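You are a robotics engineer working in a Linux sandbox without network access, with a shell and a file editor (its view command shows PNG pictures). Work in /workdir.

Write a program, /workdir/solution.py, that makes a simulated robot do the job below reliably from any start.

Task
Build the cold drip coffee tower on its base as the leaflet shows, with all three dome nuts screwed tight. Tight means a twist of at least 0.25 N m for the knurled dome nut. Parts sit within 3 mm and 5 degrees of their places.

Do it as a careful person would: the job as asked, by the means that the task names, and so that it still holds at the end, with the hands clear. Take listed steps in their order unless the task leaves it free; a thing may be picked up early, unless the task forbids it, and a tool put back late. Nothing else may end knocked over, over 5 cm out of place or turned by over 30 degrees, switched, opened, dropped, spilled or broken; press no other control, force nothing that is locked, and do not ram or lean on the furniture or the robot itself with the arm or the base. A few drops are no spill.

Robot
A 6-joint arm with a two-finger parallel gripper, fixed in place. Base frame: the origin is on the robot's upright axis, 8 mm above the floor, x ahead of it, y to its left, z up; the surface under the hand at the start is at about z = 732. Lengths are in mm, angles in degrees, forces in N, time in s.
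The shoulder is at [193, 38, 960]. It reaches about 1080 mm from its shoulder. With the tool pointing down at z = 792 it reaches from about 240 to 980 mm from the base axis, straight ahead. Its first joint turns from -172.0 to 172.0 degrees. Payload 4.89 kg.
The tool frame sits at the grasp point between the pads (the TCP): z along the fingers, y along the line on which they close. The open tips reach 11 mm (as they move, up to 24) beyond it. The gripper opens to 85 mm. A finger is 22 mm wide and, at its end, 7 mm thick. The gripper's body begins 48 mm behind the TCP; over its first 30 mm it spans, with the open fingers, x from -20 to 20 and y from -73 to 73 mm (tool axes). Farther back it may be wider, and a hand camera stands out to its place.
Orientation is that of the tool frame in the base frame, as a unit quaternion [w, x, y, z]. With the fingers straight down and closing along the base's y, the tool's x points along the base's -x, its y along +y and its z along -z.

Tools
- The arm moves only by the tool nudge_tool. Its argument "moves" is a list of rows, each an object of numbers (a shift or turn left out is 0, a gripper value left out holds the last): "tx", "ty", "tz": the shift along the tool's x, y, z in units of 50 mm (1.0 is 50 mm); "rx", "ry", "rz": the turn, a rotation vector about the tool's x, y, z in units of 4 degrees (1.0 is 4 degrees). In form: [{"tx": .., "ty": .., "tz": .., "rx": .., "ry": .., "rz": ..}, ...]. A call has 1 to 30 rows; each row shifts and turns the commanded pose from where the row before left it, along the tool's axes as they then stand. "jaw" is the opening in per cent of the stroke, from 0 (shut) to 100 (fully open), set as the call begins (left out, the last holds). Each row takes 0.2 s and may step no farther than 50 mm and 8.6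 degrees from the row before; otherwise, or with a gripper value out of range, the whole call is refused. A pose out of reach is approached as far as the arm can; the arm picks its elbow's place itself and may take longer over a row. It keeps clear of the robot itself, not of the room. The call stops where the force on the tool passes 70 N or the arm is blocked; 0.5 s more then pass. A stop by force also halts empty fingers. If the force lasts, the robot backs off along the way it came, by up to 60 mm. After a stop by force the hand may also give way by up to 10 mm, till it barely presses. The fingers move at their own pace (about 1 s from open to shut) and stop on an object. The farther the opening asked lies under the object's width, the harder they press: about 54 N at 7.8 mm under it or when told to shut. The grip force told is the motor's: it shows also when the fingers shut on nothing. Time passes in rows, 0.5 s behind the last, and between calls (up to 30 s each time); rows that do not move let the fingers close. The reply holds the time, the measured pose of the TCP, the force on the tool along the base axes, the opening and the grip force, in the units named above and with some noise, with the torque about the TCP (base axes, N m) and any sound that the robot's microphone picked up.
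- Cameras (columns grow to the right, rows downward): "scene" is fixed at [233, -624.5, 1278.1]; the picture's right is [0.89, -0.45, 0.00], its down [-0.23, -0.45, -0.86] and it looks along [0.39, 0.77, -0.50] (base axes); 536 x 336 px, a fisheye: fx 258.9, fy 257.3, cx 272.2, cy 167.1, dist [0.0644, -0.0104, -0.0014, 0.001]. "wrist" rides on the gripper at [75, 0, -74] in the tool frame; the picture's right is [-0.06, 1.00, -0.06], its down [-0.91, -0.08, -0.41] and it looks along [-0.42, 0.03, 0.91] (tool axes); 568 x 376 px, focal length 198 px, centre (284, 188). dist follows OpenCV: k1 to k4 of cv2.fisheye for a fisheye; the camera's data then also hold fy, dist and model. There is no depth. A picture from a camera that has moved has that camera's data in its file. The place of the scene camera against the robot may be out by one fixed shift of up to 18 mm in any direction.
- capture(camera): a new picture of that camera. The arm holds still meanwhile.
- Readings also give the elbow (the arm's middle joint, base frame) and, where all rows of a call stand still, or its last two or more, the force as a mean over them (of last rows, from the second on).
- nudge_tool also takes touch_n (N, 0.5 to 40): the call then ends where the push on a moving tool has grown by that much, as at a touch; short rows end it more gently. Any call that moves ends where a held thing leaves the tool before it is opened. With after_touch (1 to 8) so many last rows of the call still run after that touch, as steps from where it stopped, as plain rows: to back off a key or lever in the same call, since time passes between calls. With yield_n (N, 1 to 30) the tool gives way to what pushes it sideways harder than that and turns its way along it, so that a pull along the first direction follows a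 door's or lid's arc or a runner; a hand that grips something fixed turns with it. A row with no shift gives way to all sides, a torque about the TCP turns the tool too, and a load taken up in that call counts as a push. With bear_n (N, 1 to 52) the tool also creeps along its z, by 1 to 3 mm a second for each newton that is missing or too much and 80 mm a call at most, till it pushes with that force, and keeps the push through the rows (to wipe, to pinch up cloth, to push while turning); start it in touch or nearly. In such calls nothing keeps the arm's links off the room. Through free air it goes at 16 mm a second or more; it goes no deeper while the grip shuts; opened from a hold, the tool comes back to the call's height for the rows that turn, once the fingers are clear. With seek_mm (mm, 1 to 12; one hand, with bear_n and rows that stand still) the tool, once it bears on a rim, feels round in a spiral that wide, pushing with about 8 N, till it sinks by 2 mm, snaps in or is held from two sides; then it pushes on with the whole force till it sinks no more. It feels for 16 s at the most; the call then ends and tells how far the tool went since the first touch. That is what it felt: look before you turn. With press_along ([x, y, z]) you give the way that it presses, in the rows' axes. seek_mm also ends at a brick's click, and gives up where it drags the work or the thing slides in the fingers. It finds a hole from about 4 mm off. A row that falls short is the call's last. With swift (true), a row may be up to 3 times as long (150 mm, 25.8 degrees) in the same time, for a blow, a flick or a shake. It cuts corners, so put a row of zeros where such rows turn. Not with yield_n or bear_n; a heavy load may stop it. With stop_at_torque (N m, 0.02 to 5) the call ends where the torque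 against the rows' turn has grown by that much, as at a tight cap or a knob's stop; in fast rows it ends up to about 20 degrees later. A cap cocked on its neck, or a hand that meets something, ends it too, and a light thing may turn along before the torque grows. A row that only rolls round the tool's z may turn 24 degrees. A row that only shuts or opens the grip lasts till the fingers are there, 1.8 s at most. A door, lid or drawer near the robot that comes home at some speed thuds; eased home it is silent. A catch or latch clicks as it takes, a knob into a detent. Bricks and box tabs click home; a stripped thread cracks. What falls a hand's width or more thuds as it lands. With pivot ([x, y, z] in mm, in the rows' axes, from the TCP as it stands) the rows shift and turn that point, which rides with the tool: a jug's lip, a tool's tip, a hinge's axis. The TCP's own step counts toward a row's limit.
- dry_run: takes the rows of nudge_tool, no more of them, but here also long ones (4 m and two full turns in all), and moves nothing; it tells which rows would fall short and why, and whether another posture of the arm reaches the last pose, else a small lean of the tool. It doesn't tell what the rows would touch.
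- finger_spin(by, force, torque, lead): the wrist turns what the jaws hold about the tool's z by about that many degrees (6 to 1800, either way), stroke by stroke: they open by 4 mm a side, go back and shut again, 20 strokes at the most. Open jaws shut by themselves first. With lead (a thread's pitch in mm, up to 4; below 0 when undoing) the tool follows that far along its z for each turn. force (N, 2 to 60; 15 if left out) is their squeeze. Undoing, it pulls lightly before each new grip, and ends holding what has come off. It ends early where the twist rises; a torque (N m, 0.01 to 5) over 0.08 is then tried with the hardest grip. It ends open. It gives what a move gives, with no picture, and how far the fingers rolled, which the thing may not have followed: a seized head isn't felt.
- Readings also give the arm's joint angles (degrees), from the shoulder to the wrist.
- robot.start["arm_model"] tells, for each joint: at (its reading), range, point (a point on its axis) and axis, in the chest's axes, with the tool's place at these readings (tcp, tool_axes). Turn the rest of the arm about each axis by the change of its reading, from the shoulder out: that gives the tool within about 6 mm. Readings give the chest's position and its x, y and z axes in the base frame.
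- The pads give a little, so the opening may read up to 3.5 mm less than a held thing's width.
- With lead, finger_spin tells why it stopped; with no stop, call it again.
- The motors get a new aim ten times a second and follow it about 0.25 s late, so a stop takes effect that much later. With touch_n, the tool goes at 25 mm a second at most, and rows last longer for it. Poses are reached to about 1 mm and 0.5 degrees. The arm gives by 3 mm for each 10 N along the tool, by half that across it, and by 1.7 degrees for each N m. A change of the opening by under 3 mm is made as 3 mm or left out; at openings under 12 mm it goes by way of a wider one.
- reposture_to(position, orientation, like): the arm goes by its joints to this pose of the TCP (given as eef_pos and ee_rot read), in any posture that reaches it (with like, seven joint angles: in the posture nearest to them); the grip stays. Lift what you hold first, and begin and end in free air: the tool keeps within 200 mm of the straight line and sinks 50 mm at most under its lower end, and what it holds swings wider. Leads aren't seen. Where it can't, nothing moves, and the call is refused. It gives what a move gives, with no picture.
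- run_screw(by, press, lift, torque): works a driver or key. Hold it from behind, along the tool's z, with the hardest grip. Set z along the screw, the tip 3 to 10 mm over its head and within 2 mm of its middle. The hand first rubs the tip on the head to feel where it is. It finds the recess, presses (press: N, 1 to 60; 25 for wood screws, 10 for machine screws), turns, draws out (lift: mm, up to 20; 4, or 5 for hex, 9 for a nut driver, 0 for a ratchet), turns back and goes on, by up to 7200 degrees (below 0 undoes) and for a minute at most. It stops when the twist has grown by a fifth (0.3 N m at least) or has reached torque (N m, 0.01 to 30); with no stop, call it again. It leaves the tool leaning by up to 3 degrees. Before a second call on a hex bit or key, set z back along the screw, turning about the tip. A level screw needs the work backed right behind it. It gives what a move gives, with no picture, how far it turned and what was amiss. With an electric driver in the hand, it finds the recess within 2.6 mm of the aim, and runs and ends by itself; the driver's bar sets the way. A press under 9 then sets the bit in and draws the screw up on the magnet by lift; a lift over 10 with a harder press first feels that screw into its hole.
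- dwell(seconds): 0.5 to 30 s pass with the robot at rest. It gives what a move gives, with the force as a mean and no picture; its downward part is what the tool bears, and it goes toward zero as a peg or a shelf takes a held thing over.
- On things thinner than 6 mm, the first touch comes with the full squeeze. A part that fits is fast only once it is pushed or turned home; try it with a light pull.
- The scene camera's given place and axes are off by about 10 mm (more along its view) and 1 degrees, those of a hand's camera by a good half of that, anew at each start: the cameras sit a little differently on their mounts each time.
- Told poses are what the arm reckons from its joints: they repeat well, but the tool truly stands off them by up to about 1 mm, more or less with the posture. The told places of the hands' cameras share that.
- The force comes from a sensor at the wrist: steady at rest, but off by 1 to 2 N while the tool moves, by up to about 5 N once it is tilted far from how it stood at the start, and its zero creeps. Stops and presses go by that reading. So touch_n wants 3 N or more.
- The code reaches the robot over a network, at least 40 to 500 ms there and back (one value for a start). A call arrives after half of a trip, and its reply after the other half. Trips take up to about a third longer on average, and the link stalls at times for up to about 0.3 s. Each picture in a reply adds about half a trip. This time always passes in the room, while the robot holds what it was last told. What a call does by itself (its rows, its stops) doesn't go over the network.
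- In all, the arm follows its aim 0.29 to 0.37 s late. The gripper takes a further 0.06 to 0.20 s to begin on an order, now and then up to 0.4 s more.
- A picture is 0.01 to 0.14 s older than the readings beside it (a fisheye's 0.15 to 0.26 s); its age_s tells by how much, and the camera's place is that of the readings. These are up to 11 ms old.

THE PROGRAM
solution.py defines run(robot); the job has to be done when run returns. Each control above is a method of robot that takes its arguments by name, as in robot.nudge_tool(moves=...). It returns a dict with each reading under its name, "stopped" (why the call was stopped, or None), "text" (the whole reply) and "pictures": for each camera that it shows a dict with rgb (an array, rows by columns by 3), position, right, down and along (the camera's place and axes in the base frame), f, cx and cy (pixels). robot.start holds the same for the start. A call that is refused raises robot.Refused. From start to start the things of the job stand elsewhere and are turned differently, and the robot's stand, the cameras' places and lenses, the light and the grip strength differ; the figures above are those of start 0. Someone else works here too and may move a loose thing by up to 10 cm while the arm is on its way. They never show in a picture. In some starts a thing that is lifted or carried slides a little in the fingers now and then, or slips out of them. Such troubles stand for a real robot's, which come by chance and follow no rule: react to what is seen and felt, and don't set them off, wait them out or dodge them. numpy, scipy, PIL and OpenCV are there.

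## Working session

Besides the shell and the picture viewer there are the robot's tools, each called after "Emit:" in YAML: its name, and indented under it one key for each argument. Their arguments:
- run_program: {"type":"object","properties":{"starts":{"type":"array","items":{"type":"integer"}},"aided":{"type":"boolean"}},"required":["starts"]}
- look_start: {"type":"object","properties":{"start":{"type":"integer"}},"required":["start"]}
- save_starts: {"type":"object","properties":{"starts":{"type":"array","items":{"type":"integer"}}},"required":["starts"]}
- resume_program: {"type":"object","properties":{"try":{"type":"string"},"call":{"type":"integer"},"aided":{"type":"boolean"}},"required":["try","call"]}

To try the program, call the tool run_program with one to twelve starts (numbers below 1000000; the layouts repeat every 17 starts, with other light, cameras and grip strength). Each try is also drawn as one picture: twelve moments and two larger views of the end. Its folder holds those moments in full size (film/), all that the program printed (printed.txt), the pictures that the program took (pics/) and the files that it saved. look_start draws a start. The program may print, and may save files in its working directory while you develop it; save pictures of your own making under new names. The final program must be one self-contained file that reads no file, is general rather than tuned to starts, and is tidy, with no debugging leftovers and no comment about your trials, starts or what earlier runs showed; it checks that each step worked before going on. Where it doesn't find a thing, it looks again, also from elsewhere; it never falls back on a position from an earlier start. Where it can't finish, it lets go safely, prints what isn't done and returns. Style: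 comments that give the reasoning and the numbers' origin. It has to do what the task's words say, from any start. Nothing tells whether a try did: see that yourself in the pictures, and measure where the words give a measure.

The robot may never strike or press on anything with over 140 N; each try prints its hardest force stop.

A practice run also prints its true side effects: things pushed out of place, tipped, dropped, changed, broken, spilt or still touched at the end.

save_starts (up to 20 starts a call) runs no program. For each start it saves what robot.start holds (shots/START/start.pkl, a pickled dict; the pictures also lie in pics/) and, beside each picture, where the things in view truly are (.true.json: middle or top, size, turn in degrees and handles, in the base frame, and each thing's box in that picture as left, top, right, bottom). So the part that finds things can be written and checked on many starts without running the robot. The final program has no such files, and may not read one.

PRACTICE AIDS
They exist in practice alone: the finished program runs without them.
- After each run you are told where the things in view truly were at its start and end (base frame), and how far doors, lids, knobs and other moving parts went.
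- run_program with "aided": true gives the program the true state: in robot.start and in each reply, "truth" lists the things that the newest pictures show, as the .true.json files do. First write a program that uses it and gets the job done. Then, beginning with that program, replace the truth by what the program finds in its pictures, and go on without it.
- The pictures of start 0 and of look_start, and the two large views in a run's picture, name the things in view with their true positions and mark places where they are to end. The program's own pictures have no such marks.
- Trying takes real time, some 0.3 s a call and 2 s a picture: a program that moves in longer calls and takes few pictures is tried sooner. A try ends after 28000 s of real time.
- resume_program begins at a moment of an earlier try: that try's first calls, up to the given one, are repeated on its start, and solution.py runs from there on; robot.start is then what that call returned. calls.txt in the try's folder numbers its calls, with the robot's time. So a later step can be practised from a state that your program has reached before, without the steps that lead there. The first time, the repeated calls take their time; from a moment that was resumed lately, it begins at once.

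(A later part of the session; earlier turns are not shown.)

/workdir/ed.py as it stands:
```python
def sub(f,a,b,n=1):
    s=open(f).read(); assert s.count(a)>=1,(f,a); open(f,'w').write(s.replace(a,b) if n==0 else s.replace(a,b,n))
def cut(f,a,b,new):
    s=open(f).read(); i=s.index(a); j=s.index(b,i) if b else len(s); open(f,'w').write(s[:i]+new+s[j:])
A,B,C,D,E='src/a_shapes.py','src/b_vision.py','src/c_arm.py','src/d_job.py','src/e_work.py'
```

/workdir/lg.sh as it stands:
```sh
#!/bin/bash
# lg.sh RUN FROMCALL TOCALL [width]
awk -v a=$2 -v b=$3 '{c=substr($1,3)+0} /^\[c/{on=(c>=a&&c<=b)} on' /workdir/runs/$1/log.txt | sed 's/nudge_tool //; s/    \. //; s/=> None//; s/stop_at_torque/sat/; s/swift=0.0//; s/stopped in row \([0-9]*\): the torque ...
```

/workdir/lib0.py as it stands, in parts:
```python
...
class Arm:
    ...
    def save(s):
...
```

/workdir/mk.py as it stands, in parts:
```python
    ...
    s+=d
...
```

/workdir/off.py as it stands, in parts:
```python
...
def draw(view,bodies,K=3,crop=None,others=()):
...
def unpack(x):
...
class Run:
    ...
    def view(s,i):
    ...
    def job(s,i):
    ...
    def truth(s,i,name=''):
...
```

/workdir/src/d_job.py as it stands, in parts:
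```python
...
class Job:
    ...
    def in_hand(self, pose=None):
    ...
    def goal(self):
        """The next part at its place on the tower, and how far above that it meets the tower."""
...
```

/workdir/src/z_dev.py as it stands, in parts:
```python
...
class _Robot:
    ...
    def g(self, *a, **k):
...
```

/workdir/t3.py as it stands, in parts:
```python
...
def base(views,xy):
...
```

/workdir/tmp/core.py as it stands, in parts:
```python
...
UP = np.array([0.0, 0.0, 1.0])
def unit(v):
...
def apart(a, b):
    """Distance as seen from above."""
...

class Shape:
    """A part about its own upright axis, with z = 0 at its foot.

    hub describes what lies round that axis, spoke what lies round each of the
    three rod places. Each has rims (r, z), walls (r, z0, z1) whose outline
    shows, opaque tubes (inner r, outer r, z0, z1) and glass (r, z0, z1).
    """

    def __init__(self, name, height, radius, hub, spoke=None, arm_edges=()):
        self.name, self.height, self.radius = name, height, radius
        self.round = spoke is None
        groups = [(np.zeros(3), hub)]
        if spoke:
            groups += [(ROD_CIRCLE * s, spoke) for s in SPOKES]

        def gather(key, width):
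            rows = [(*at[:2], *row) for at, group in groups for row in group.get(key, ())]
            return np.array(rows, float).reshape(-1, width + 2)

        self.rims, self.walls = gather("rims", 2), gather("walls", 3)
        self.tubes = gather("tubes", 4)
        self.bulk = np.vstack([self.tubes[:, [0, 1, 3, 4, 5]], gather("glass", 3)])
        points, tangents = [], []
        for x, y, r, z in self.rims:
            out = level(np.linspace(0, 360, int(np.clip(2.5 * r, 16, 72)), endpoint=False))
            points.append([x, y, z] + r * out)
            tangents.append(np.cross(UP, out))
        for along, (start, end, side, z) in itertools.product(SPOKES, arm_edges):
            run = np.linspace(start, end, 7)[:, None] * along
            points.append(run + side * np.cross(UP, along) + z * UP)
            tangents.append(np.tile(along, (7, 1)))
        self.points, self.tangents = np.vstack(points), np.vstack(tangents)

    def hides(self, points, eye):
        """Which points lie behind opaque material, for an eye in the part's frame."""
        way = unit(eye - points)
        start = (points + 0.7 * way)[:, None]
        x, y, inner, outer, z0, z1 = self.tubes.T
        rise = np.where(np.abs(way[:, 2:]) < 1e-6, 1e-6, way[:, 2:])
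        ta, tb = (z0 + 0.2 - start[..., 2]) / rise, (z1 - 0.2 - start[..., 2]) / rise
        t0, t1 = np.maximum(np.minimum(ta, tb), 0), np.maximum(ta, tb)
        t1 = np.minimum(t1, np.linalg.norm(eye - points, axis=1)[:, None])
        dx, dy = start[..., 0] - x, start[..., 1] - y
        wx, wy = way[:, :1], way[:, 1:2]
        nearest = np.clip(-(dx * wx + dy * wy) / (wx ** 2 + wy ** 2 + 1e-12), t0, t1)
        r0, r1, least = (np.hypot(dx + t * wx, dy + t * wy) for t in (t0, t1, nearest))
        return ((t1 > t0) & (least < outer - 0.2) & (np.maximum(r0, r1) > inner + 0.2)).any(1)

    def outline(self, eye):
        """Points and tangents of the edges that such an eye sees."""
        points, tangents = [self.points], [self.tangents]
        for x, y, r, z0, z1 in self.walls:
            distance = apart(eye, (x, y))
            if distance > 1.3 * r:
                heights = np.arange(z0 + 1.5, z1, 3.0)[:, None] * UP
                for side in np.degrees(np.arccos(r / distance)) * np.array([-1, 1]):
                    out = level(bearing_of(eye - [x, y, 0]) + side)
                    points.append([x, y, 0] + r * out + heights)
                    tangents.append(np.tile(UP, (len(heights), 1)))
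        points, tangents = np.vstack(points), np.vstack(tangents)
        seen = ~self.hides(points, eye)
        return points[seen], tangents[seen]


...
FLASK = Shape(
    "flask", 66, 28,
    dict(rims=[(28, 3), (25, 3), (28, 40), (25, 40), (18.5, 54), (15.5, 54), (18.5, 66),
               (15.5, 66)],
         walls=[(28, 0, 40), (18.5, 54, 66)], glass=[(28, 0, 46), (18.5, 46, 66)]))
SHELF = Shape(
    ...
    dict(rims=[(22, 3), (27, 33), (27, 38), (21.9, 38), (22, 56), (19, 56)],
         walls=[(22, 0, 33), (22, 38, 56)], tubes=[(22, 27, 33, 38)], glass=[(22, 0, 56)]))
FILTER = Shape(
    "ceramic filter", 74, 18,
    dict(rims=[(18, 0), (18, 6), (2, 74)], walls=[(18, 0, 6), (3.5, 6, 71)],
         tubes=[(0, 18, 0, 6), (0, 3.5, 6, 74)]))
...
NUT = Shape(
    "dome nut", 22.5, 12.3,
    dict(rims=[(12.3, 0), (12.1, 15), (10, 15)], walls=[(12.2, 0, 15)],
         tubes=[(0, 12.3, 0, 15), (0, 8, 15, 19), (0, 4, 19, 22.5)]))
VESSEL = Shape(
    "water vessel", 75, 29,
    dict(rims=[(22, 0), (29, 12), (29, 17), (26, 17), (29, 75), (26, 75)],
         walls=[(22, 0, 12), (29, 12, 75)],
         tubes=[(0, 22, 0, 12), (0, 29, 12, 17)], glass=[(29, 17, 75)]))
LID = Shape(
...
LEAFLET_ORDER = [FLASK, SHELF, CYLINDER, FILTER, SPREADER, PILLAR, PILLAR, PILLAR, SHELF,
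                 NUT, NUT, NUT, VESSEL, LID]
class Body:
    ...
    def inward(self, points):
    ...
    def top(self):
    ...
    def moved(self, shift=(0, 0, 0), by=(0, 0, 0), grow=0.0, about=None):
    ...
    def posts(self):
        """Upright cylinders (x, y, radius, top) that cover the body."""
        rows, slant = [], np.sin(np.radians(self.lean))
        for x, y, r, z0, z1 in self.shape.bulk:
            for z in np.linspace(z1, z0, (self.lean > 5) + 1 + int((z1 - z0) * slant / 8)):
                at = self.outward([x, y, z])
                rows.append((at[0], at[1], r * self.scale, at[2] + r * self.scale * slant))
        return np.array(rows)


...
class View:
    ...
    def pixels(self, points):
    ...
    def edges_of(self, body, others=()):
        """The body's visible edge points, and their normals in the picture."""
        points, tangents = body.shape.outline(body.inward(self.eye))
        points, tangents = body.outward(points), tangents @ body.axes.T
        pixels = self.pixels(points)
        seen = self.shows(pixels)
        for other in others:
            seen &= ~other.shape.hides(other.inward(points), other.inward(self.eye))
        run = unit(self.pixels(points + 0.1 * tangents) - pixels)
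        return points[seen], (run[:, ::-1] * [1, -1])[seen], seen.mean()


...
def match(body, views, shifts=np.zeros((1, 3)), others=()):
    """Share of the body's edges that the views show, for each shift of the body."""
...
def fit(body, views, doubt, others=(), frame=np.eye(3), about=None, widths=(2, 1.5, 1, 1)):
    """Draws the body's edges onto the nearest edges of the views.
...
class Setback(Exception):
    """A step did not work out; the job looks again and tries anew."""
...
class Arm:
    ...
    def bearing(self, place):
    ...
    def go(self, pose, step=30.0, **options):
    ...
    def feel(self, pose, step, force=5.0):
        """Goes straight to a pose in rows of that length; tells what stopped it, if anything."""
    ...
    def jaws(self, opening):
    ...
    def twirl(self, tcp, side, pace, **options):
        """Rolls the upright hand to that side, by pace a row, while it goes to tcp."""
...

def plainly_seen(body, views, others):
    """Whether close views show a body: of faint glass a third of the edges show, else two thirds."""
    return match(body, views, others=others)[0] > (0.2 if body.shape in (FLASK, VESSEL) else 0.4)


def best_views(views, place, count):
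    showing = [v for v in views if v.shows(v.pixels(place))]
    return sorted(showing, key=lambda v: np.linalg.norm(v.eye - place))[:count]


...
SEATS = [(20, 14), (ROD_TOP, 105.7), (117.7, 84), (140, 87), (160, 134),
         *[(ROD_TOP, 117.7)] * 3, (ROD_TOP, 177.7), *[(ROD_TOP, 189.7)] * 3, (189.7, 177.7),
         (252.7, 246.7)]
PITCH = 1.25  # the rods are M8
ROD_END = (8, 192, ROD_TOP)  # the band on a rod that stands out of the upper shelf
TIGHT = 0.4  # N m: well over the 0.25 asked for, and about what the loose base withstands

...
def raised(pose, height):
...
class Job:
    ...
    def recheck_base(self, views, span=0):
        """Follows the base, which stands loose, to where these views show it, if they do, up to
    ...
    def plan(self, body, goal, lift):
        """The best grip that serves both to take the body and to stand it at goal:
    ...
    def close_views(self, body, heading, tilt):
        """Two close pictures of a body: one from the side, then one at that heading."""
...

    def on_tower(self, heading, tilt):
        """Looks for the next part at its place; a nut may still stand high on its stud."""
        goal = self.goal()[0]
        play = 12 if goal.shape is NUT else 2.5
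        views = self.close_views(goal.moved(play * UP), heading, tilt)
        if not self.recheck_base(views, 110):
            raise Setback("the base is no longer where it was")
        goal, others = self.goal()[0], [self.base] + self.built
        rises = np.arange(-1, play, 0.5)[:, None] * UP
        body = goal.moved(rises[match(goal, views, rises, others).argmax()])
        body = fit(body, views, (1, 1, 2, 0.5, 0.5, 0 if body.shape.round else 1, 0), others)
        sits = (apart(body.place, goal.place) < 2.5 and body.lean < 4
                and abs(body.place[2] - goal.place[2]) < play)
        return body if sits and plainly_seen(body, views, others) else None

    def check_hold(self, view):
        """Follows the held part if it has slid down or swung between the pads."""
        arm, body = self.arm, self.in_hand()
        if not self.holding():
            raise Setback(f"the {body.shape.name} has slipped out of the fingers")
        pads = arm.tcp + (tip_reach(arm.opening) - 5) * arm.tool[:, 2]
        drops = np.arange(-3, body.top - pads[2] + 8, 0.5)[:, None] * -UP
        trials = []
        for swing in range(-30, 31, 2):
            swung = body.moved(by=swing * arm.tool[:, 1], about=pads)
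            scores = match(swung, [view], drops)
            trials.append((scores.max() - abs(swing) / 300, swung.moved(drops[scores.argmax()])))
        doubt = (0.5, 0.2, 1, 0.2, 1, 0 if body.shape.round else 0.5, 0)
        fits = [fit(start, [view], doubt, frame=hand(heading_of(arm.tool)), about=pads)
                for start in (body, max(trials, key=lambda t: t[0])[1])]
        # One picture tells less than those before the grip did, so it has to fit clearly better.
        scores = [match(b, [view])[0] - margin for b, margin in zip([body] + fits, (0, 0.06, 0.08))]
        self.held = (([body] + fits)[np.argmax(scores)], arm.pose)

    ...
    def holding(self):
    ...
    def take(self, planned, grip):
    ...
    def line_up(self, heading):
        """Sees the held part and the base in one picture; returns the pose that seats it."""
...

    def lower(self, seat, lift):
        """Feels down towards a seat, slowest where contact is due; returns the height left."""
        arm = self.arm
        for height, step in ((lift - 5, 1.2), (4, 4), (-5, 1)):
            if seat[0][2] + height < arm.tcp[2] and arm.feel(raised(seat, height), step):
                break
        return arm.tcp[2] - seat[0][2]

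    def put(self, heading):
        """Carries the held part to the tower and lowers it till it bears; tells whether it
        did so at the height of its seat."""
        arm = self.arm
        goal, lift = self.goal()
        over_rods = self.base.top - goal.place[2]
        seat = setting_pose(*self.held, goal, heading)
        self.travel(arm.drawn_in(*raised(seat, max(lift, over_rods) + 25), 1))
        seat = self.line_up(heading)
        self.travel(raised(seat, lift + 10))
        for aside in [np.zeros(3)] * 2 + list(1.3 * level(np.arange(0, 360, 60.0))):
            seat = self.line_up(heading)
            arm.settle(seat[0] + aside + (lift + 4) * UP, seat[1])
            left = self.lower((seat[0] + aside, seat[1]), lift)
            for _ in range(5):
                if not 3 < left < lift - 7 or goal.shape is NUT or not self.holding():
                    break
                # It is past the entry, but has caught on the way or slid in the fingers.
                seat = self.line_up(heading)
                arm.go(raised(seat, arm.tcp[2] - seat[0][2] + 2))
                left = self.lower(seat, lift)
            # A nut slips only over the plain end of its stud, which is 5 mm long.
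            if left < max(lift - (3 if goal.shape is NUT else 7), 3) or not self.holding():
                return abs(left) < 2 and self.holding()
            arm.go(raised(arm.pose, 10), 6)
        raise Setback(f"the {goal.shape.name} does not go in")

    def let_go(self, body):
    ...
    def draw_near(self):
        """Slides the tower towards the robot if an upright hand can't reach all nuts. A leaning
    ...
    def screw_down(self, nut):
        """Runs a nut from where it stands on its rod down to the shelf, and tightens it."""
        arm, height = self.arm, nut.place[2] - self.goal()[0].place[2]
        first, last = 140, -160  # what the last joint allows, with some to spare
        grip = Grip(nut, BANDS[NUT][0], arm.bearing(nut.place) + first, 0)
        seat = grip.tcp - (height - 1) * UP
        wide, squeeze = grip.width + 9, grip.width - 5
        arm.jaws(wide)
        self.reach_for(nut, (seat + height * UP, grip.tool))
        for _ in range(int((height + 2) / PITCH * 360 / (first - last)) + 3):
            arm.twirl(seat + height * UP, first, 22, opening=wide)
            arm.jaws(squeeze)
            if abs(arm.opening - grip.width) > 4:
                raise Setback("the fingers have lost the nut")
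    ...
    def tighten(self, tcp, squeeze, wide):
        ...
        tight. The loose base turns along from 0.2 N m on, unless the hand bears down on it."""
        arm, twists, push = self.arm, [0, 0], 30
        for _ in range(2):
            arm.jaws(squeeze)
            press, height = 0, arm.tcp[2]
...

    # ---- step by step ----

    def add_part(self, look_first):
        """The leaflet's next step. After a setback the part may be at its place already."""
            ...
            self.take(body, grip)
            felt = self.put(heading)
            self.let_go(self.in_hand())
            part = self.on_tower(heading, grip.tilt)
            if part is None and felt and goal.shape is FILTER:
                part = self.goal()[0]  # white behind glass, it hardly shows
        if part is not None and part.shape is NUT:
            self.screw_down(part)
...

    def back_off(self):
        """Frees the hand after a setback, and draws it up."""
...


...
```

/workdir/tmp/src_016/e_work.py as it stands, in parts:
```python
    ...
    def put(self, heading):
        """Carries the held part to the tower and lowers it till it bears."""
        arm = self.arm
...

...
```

```bash
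cd /workdir && ./lg.sh 022_start28 164 174 170; grep "cylinder" runs/022_start28/log.txt | grep "on_tower" | cut -c1-200; grep -h "filter" runs/0{13,16,17,22}_*/log.txt | grep "on_tower" | cut -c30-190; for f in runs/0{13,16,17,22}_*/log.txt; do awk '/MARK put/{b=$NF} /\] lower/{s[b]=s[b]" "sprintf("%.0f",$6)} END{for(i=0;i<14;i++) printf "%s|", s[i]; print ""}' $f; done; cat > t9.py <<'EOF'
from off import *
r=Run('022_start28');ims=[]
for i in (49,57,61,62):
    j=r.job(i);v=r.view(i);b=[j.in_hand()] if j.held else [j.goal()[0]] if i>55 else [l for l in j.loose if l.shape is FILTER]
    u=v.pixels(b[0].middle).astype(int);ims.append(cv2.resize(v.rgb[max(u[1]-50,0):u[1]+50,u[0]-45:u[0]+45],None,fx=4,fy=4,interpolation=cv2.INTER_CUBIC))
Image.fromarray(np.hstack(ims)).save('tmp/a.png')
print([(o['name'],o['size'],o['foot_top_z'],o.get('tilt')) for o in r.truth(62) if o['name'] in('ceramic filter','coffee cylinder','drip flask')],j.base.scale)
EOF
python3 t9.py
```

```text
[c164 p60 t332] moves=3 -> [962.6 -144.7 926.2] F [-0.1 -0.8 -0.8] T [0.12 -0.02 0.02] o 7.1 78.7 
[c165 p60 t334] moves=3 touch_n=5.0 -> [962.5 -144.7 923.6] F [0.6 -0.7 -0.1] T [0.11 0.03 0.02] o 7.1 78.5 TOUCH 3
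[c165 p60 t334] lower => 9.09 
[c165 p60 t334] put => False 
[c166 p60 t335] moves=2 jaw=18.92 -> [962.5 -144.7 923.6] F [0.2 -0.7 0.3] T [0.11 0.06 0.02] o 16.1 0.1 
[c167 p60 t337] moves=5 -> [962.3 -144.8 952.0] F [-0.3 -0.6 -0.3] T [0.09 -0.05 0.0] o 16.1 0.1 
[c168 p60 t340] moves=14 -> [934.8 -140.5 953.9] F [0.1 -0.6 -0.4] T [0.08 0.02 -0.02] o 16.1 0.0 
[c170 p61 t344] moves=14 -> [960.1 -145.5 953.1] F [0.0 -0.3 -0.1] T [0.04 0.01 0.01] o 16.1 0.0 
[c171 p62 t344] recheck_base => True base@[ 965.96 -144.3 743.16] lean0.0 yaw106.33 err[-0. -1.3 2.2] tilt0 m0.64
[c171 p62 t344] seen? ceramic filter@[ 963.95 -144.8 833.94] lean0.1 err[-0. -0.8 -5.1] tilt0 m0.24
[c171 p62 t344] on_tower 
[c171 p62 t344] !! add_part Setback: the ceramic filter does not sit in its place
[c172 p62 t348] moves=8 -> [960.1 -145.5 1012.9] F [-0.2 -0.8 -0.4] T [0.12 -0.03 0.02] o 16.1 0.1 
[c172 p62 t348] back_off 
[c173 p62 t353] moves=24 -> [437.8 -329.1 1040.1] F [0.0 -0.2 0.0] T [0.03 0.01 0.0] o 16.1 0.0 
[c123 p47 t272] on_tower  => coffee cylinder@[ 964.52 -145.16  828.49] lean0.1 err[ 0.5 -1.2  2.5] tilt0  rel [-0.3   1.7  84.36] off [-0.56 -0.53  0.37]
ceramic filter@[ 918.92 -143.23  817.66] lean0.2 err[-0.1 -0.2 -0.3] tilt0  rel [ 1.09  1.11 86.45] off [ 0.01  0.18 -0.54]
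ceramic filter@[ 934.49 -129.96  831.09] lean0.2 err[-0.5  0.   0.1] tilt0  rel [-0.25  0.36 86.73] off [-1.19  0.51 -0.29]
ceramic filter@[ 895.77 -120.18  830.79] lean0.3 err[-1.2 -0.2 -0.2] tilt0  rel [-0.04 -0.18 86.58] off [-0.23  0.03 -0.43]
ceramic filter@[829.78 -62.05 837.81] lean0.1 err[-0.2 -0.  -0.2] tilt0  rel [ 0.3   0.32 86.41] off [-0.76  0.13 -0.6 ]
||||||||||||||
||||||||||||||
||||||||||||||
||||||||||||||
 0| -0| 0| -0| -1| 0| 16 -0| 0| -0| 8|||||
 -0| -0| -1| -0|||||||||||
 0| 0| -1| -0| 0| 91 93 92 92 1| 0| -0| 30 28 28 28 28 27 27 27 0||||||
||||||||||||||
 0| -0| -0| -0| -0| -0| -0| -0| 1| 8 23 23 24 24 23 23 23 23 -0 23 24 24 24 23 24 24 24 0 23 22 23 24 23 22 23 23 -0|||||
 0| 97 98 99 100 82 82 49 1| -0| -0| -0| 0| 0| 1| 0| 9| 9||||
 -0| 0| -1| -0| 1| 1| -0| 69 0| 0| 7|||||
 0| 0| 0| -0| -1| 41 39 37 34 30 28| 85 68 46 30 28 25 13| -0| 1| 10| 9 10||||
 -0| 0| -0| -0| -0| 26 19 14 9 7 -1| 14 9 -1| 0| 0| 6| 8| 8| -1| -2|
 0| 0| -0| 0| 0| 0| 0| -0| 0| 7| 8| 7| -2| -2|
 -0| 0| -0| 52 14 11 11 10 10 9|||||||||||
 0| 0| -0| -0| 0| 0| 0| -0| 0| 8| 8| 8| -2| -2|
[('drip flask', [57.0, 57.0, 67.0], [755.0, 822.0], 0), ('coffee cylinder', [54.0, 54.0, 57.0], [826.0, 884.0], 0), ('ceramic filter', [37.0, 37.0, 76.0], [839.0, 915.0], 0)] 1.0199441328454006
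```

View /workdir/tmp/a.png

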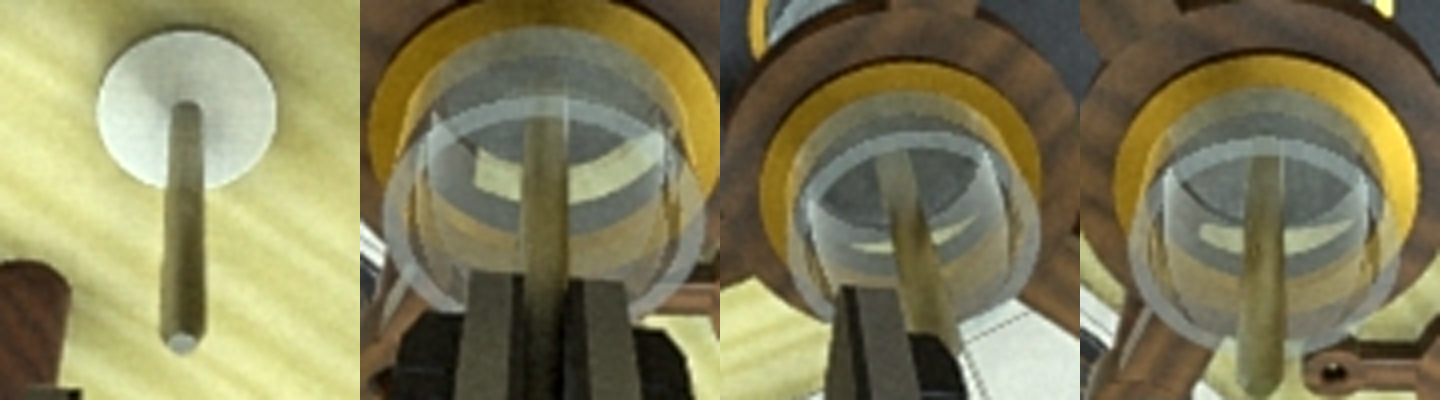

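```bash
cd /workdir && python3 - <<'EOF'
from ed import *
sub(A,'''    shows, opaque tubes (inner r, outer r, z0, z1) and glass (r, z0, z1).''','''    shows, and tubes (inner r, outer r, z0, z1), opaque ones and those of glass.''')
sub(A,'''        self.bulk = np.vstack([self.tubes[:, [0, 1, 3, 4, 5]], gather("glass", 3)])''','''        self.bulk = np.vstack([self.tubes, gather("glass", 4)])''')
cut(A,'    def hides(self, points, eye):','    def outline(self','')
sub(A,'''class Shape:''','''def hidden(points, eye, tubes):
    """Which points lie behind upright tubes (x, y, inner r, outer r, z0, z1)."""
    way = unit(eye - points)
    start = (points + 0.7 * way)[:, None]
    x, y, inner, outer, z0, z1 = tubes.T
    rise = np.where(np.abs(way[:, 2:]) < 1e-6, 1e-6, way[:, 2:])
    ta, tb = (z0 + 0.2 - start[..., 2]) / rise, (z1 - 0.2 - start[..., 2]) / rise
    t0, t1 = np.maximum(np.minimum(ta, tb), 0), np.maximum(ta, tb)
    t1 = np.minimum(t1, np.linalg.norm(eye - points, axis=1)[:, None])
    dx, dy = start[..., 0] - x, start[..., 1] - y
    wx, wy = way[:, :1], way[:, 1:2]
    nearest = np.clip(-(dx * wx + dy * wy) / (wx ** 2 + wy ** 2 + 1e-12), t0, t1)
    r0, r1, least = (np.hypot(dx + t * wx, dy + t * wy) for t in (t0, t1, nearest))
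    return ((t1 > t0) & (least < outer - 0.2) & (np.maximum(r0, r1) > inner + 0.2)).any(1)


class Shape:''')
sub(A,'~self.hides(points, eye)','~hidden(points, eye, self.tubes)')
sub(A,'glass=[(28, 0, 46), (18.5, 46, 66)]','glass=[(25, 28, 0, 46), (15.5, 18.5, 46, 66)]')
sub(A,'glass=[(22, 0, 56)]','glass=[(19, 22, 0, 56)]')
sub(A,'glass=[(29, 17, 75)]','glass=[(26, 29, 17, 75)]')
sub(A,'for x, y, r, z0, z1 in self.shape.bulk','for x, y, _, r, z0, z1 in self.shape.bulk')
sub(B,'~other.shape.hides(other.inward(points), other.inward(self.eye))','~hidden(other.inward(points), other.inward(self.eye), other.shape.bulk)')
sub(D,'''(189.7, 177.7),
         (252.7, 246.7)]''','''(189.7, 175.7),
         (250.7, 244.4)]''')
sub(D,'TIGHT = 0.4 ','TIGHT = 0.38 ')
cut(E,'            for _ in range(5):\n                if not 3 < left','            # A nut slips only','''            for force in (5, 12, 25, 40):
                if not 1.5 < left < max(lift - 7, 4) or goal.shape is NUT or not self.holding():
                    break
                # It is past the entry, but rubs on the way or is a push fit near its seat.
                seat = self.line_up(heading)
                arm.go(raised(seat, arm.tcp[2] - seat[0][2] + 1))
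                left = self.lower(seat, lift, force if left < 20 else min(force, 12))
''')
sub(E,'else 7), 3) or not','else 7), 4) or not')
sub(E,'def lower(self, seat, lift):','def lower(self, seat, lift, force=5):')
sub(E,'''(4, 4), (-5, 1)):
            if seat[0][2] + height < arm.tcp[2] and arm.feel(raised(seat, height), step):
                break
''','''(4, 4), (-3 - 0.4 * force, 1)):
            if seat[0][2] + height < arm.tcp[2] and arm.feel(raised(seat, height), step, force):
                break
''')
cut(E,'        arm, twists, push = self.arm','    # ---- step by step','''        arm, twists, push = self.arm, [0, 0], 20
        for _ in range(3):
            arm.jaws(squeeze)
            press, height = 0, arm.tcp[2]
            for step in range(9):
                press = np.clip(press + 0.4 * (push - arm.reply["force"][2]), 0, push / 2)
                arm.twirl(tcp - press * UP, arm.side - 4 * (step > 1), 8, loaded=True)
                twists.append(arm.reply["wrist_torque"][2])
                twist = np.mean(sorted(twists)[-2:])  # one reading scatters by 0.02 N m
                # The push grows as long as the pads bear it. They must not slide onto the shelf.
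                slid = height - arm.tcp[2]
                push = min(push + 7, 48) if slid < 0.8 else max(push - 3, 12)
                if twist >= TIGHT or slid > 2.5 or step > 4 and twist < 0.08:
                    break
            arm.twirl(tcp, arm.side, 8, loaded=True)
            arm.jaws(wide)
            if twist > 0.33 or twist < 0.08 and slid <= 2.5:
                break
            squeeze -= 1.5
        return twist > 0.3

''')
sub(E,'seat = grip.tcp - (height - 1) * UP','seat = grip.tcp - (height - 2.5) * UP  # the tips stay 4.5 mm over the shelf')
sub(E,'drops = np.arange(-3,','drops = np.arange(-8,')
sub(E,'''            felt = self.put(heading)
''','''            self.put(heading)
''')
cut(E,'            if part is None and felt','        if part is not None and part.shape is NUT','')
sub(E,'return abs(left) < 2 and self.holding()','return')
sub(E,'''till it bears; tells whether it
        did so at the height of its seat."""''','till it bears."""')
EOF
cat > t9.py <<'EOF'
from off import *
import re
for d in sorted(glob.glob('runs/01[67]_*')+glob.glob('runs/022_*')):
    r=Run(d[5:]);out=[]
    I=[i for i,m in enumerate(r.meta) if len(m['state']['built'])==3 and m['state']['held']]
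    if not I: continue
    J=[i for i,m in enumerate(r.meta) if len(m['state']['built'])==2]
    j=r.job(I[-1]+2);j.rods=None;j.arm.mount.error=unpack(r.meta[I[-1]]['state']['mount'])
    for idx in ((I[-1]+1,I[-1]+2),J[-2:]):
        V=[r.view(i) for i in idx];j.recheck_base(V);g=j.goal()[0];O=[j.base]+j.built
        rs=np.arange(-3,16,1.)[:,None]*UP;m=match(g,V,rs,O);b=fit(g,V,(1,1,2,.5,.5,0,0),O)
        out.append('%.2f best rise %.0f %.2f fit %.2f %s'%(m[3],rs[m.argmax(),2],m.max(),match(b,V,others=O)[0],b.place-g.place))
    print(d[5:],' | absent '.join(out))
EOF
python3 t9.py; python3 chk.py tmp/core.py
```

```text
016_start0 0.52 best rise 0 0.52 fit 0.53 [-0.01  0.19 -0.56] | absent 0.15 best rise 2 0.20 fit 0.20 [ 0.03 -0.14  1.55]
016_start13 0.26 best rise 1 0.27 fit 0.28 [0.09 0.15 1.06] | absent 0.17 best rise 1 0.19 fit 0.20 [ 0.17 -0.21  0.85]
016_start15 0.28 best rise -2 0.28 fit 0.45 [-1.17  0.53 -0.31] | absent 0.17 best rise 1 0.20 fit 0.20 [0.22 0.19 0.88]
017_start19 0.44 best rise 0 0.44 fit 0.45 [-0.25  0.09 -0.42] | absent 0.18 best rise 2 0.23 fit 0.21 [ 0.3  -0.06  1.21]
017_start21 0.35 best rise 0 0.35 fit 0.37 [ 0.16  0.1  -0.49] | absent 0.14 best rise 1 0.16 fit 0.14 [ 0.26 -0.59  0.93]
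017_start30 0.40 best rise 0 0.40 fit 0.41 [-0.27  0.1   0.04] | absent 0.22 best rise 2 0.24 fit 0.22 [0.34 0.14 0.64]
017_start33 0.36 best rise 0 0.36 fit 0.37 [ 0.19 -0.29 -0.07] | absent 0.10 best rise 15 0.10 fit 0.09 [ 0.21 -0.06  0.26]
022_start19 0.40 best rise 0 0.40 fit 0.42 [-0.58 -0.07 -0.48] | absent 0.17 best rise 2 0.21 fit 0.21 [ 0.13 -0.19  1.19]
022_start22 0.48 best rise -1 0.51 fit 0.59 [-0.84  0.1  -0.49] | absent 0.20 best rise 2 0.21 fit 0.20 [ 0.06 -0.19  1.11]
022_start28 0.29 best rise 13 0.46 fit 0.31 [-0.36  0.23 -0.08] | absent 0.14 best rise 6 0.17 fit 0.16 [ 0.16 -0.29  0.41]
022_start30 0.32 best rise 3 0.34 fit 0.37 [ 0.66 -0.01 -0.24] | absent 0.22 best rise 2 0.23 fit 0.23 [0.24 0.19 0.91]
undefined self in top
unused globals {'run'}
unused members set()
```

```bash
cd /workdir && cat > t10.py <<'EOF'
from off import *
ims=[]
for d in ('016_start13','022_start30'):
    r=Run(d)
    I=[i for i,m in enumerate(r.meta) if len(m['state']['built'])==3 and m['state']['held']]
    j=r.job(I[-1]+2);V=[r.view(i) for i in (I[-1]+1,I[-1]+2)];j.recheck_base(V);g=j.goal()[0]
    ims+=[draw(v,[g],4,40,[j.base]+j.built) for v in V]
Image.fromarray(np.hstack(ims)).save('tmp/a.png')
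EOF
python3 t10.py
```

```text
(no output)
```

View /workdir/tmp/a.png

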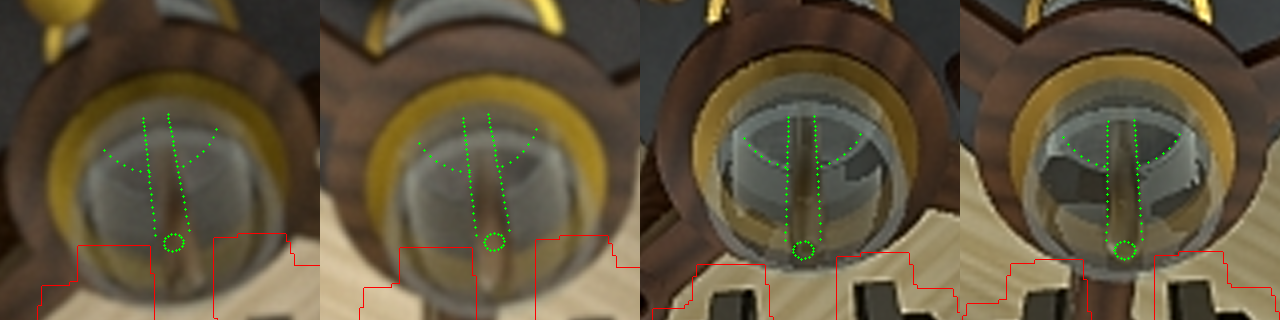

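```bash
cd /workdir && cat > t10.py <<'EOF'
from off import *
ims=[]
for d in sorted(glob.glob('runs/01[67]_*')+glob.glob('runs/022_*')):
    r=Run(d[5:])
    I=[i for i,m in enumerate(r.meta) if len(m['state']['built'])==3 and m['state']['held']]
    if not I: continue
    r.mount.error=unpack(r.meta[I[-1]]['state']['mount'])
    T={o['name']:o for i in range(I[-1]+1,I[-1]+3) for o in r.truth(i)}
    j=r.job(I[-1]+2);print(d,[T.get(n,{}).get('foot_top_z') for n in ('ceramic filter','coffee cylinder')],j.base.scale.__round__(3),j.goal()[0].top.round(1),r.mount.error)
    if d[-2:] in('13','30'):
        j=r.job(I[-1]);ims.append(draw(r.view(I[-1]),[j.in_hand()],3,55));j=r.job(I[0]-2);ims.append(draw(r.view(I[0]-3),[b for b in j.loose if b.shape is FILTER],3,55))
Image.fromarray(np.hstack(ims)).save('tmp/a.png')
EOF
python3 t10.py
```

```text
runs/016_start0 [[818.0, 891.0], [815.0, 870.0]] 0.988 891.4 [ 4.65 -3.89  6.32 -0.49  0.63  0.46]
runs/016_start13 [[829.0, 903.0], [826.0, 882.0]] 0.996 902.9 [-0.12 -0.58  2.79 -0.81  0.62  0.18]
runs/016_start15 [[831.0, 911.0], [827.0, 888.0]] 1.082 911.5 [ 0.96 -3.07  5.51 -0.44  0.39 -0.49]
runs/017_start19 [[831.0, 908.0], [828.0, 886.0]] 1.03 907.2 [-1.11  2.25  9.63  0.02 -0.59  0.71]
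runs/017_start21 [[822.0, 897.0], [818.0, 875.0]] 1.016 896.5 [-2.64  3.59 -4.09  0.3  -0.21 -0.14]
runs/017_start30 [[829.0, 903.0], [826.0, 882.0]] 0.999 903.9 [ 1.22  1.14  0.17 -0.1  -0.01 -0.34]
runs/017_start33 [[820.0, 895.0], [817.0, 874.0]] 1.005 894.2 [ 1.78 -3.76  7.44 -0.34  0.03  0.26]
runs/022_start19 [[831.0, 908.0], [828.0, 886.0]] 1.031 906.9 [-1.24  2.17  9.79  0.05 -0.58  0.7 ]
runs/022_start22 [[838.0, 914.0], [835.0, 893.0]] 1.023 914.3 [ 2.25  3.38 -0.2  -0.3  -0.42 -0.14]
runs/022_start28 [[839.0, 915.0], [826.0, 884.0]] 1.02 907.2 [-2.92  0.55  5.66  0.58  0.64  0.29]
runs/022_start30 [[829.0, 903.0], [826.0, 882.0]] 0.998 903.3 [ 1.22  0.93  0.7  -0.09 -0.01 -0.34]
```

View /workdir/tmp/a.png

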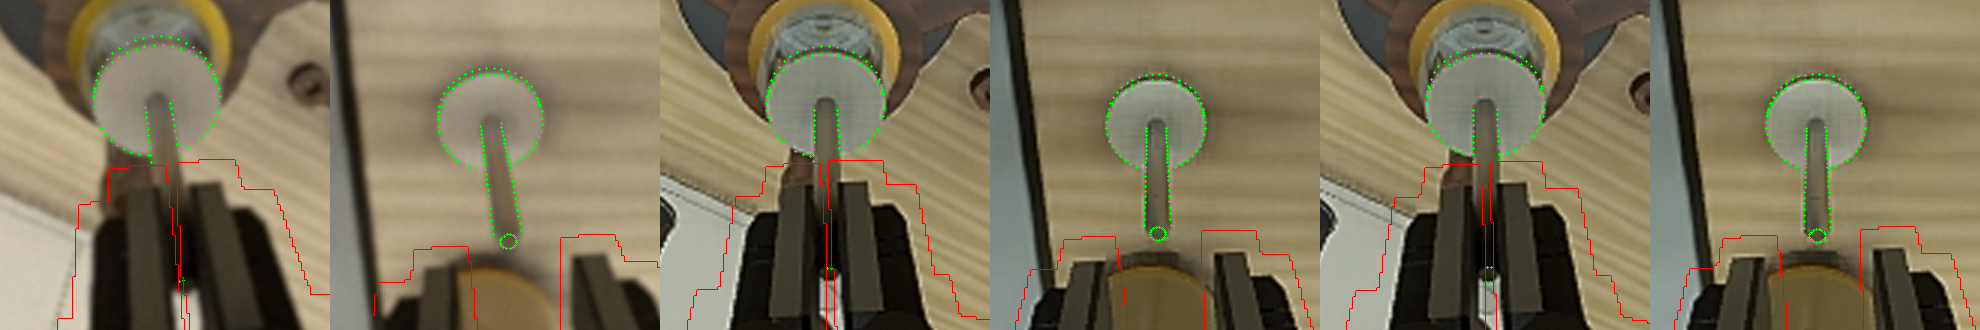

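```bash
cd /workdir && python3 - <<'EOF'
from ed import *
sub(E,'''or not self.holding():
                return
''','''or not self.holding():
                return abs(left) < 2 and self.holding()
''')
sub(E,'lowers it till it bears."""','''lowers it till it bears; tells whether it
        did so at the height of its seat."""''')
cut(E,'    def on_tower(self','    def check_hold','''    def on_tower(self, heading=None, tilt=15):
        """The next part, if it is seen upright at or over its place."""
        goal, lift = self.goal()
        heading = self.arm.bearing(goal.place) if heading is None else heading
        views = self.close_views(goal.moved(12 * UP), heading, tilt)
        if not self.recheck_base(views, 110):
            raise Setback("the base is no longer where it was")
        goal, others = self.goal()[0], [self.base] + self.built
        rises = np.arange(-1, min(lift, 30), 0.5)
        scores = match(goal, views, rises[:, None] * UP, others) - 0.08 * (rises > 1.5)
        body = goal.moved(rises[scores.argmax()] * UP)
        body = fit(body, views, (1, 1, 1, 0.5, 0.5, 0 if body.shape.round else 1, 0), others)
        in_line = apart(body.place, goal.place) < 2.5 and body.lean < 4
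        return body if in_line and plainly_seen(body, views, others) else None

    def height_left(self, part):
        return part.place[2] - self.goal()[0].place[2]

''')
cut(E,'    def add_part(self','    def back_off','''    def fit_part(self, choice):
        """Takes the handiest of these bodies to its place; returns it as it is found there."""
        goal, lift = self.goal()
        if not choice:
            raise Setback(f"no {goal.shape.name} is to be seen")
        plans = [(*self.plan(body, goal, lift + 12), body) for body in choice]
        _, grip, heading, body = min(plans, key=lambda plan: plan[0])
        if grip is None:
            raise Setback(f"the {goal.shape.name} is out of reach")
        self.take(body, grip)
        felt = self.put(heading)
        self.let_go(self.in_hand())
        if felt and goal.shape is FILTER:
            return self.goal()[0]  # behind the cylinder's glass it hardly shows
        return self.on_tower(heading, grip.tilt)

    def add_part(self, look_first):
        """The leaflet's next step. After a setback the part may be on the tower already."""
        shape, *later = LEAFLET_ORDER[len(self.built):]
        part = self.on_tower() if look_first else None
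        if part is None:
            if shape is NUT:
                self.draw_near()
            part = self.fit_part([b for b in self.loose if b.shape is shape][:1 + later.count(shape)])
        elif shape is not NUT and self.height_left(part) > 2.2:
            self.loose.append(part)
            part = self.fit_part([part])
        if part is not None and shape is NUT:
            self.screw_down(part)
            self.let_go(part)
            part = self.on_tower()
        if part is None or abs(self.height_left(part)) > 2.2:
            raise Setback(f"the {shape.name} does not sit in its place")
        self.built.append(part)

''')
cut(D,'def plainly_seen','def best_views','''def plainly_seen(body, views, others):
    """Whether close views show a body. Two thirds of a part's edges show as a rule, a third
    for glass and the filter's steel stem, and a tenth to a fifth where there is no part."""
    return match(body, views, others=others)[0] > {FLASK: 0.2, VESSEL: 0.2, FILTER: 0.27}.get(body.shape, 0.4)


''')
EOF
python3 -c "import off"; python3 chk.py tmp/core.py; ./mk.py
```

```text
undefined self in top
unused globals {'run'}
unused members set()
1628 lines
```

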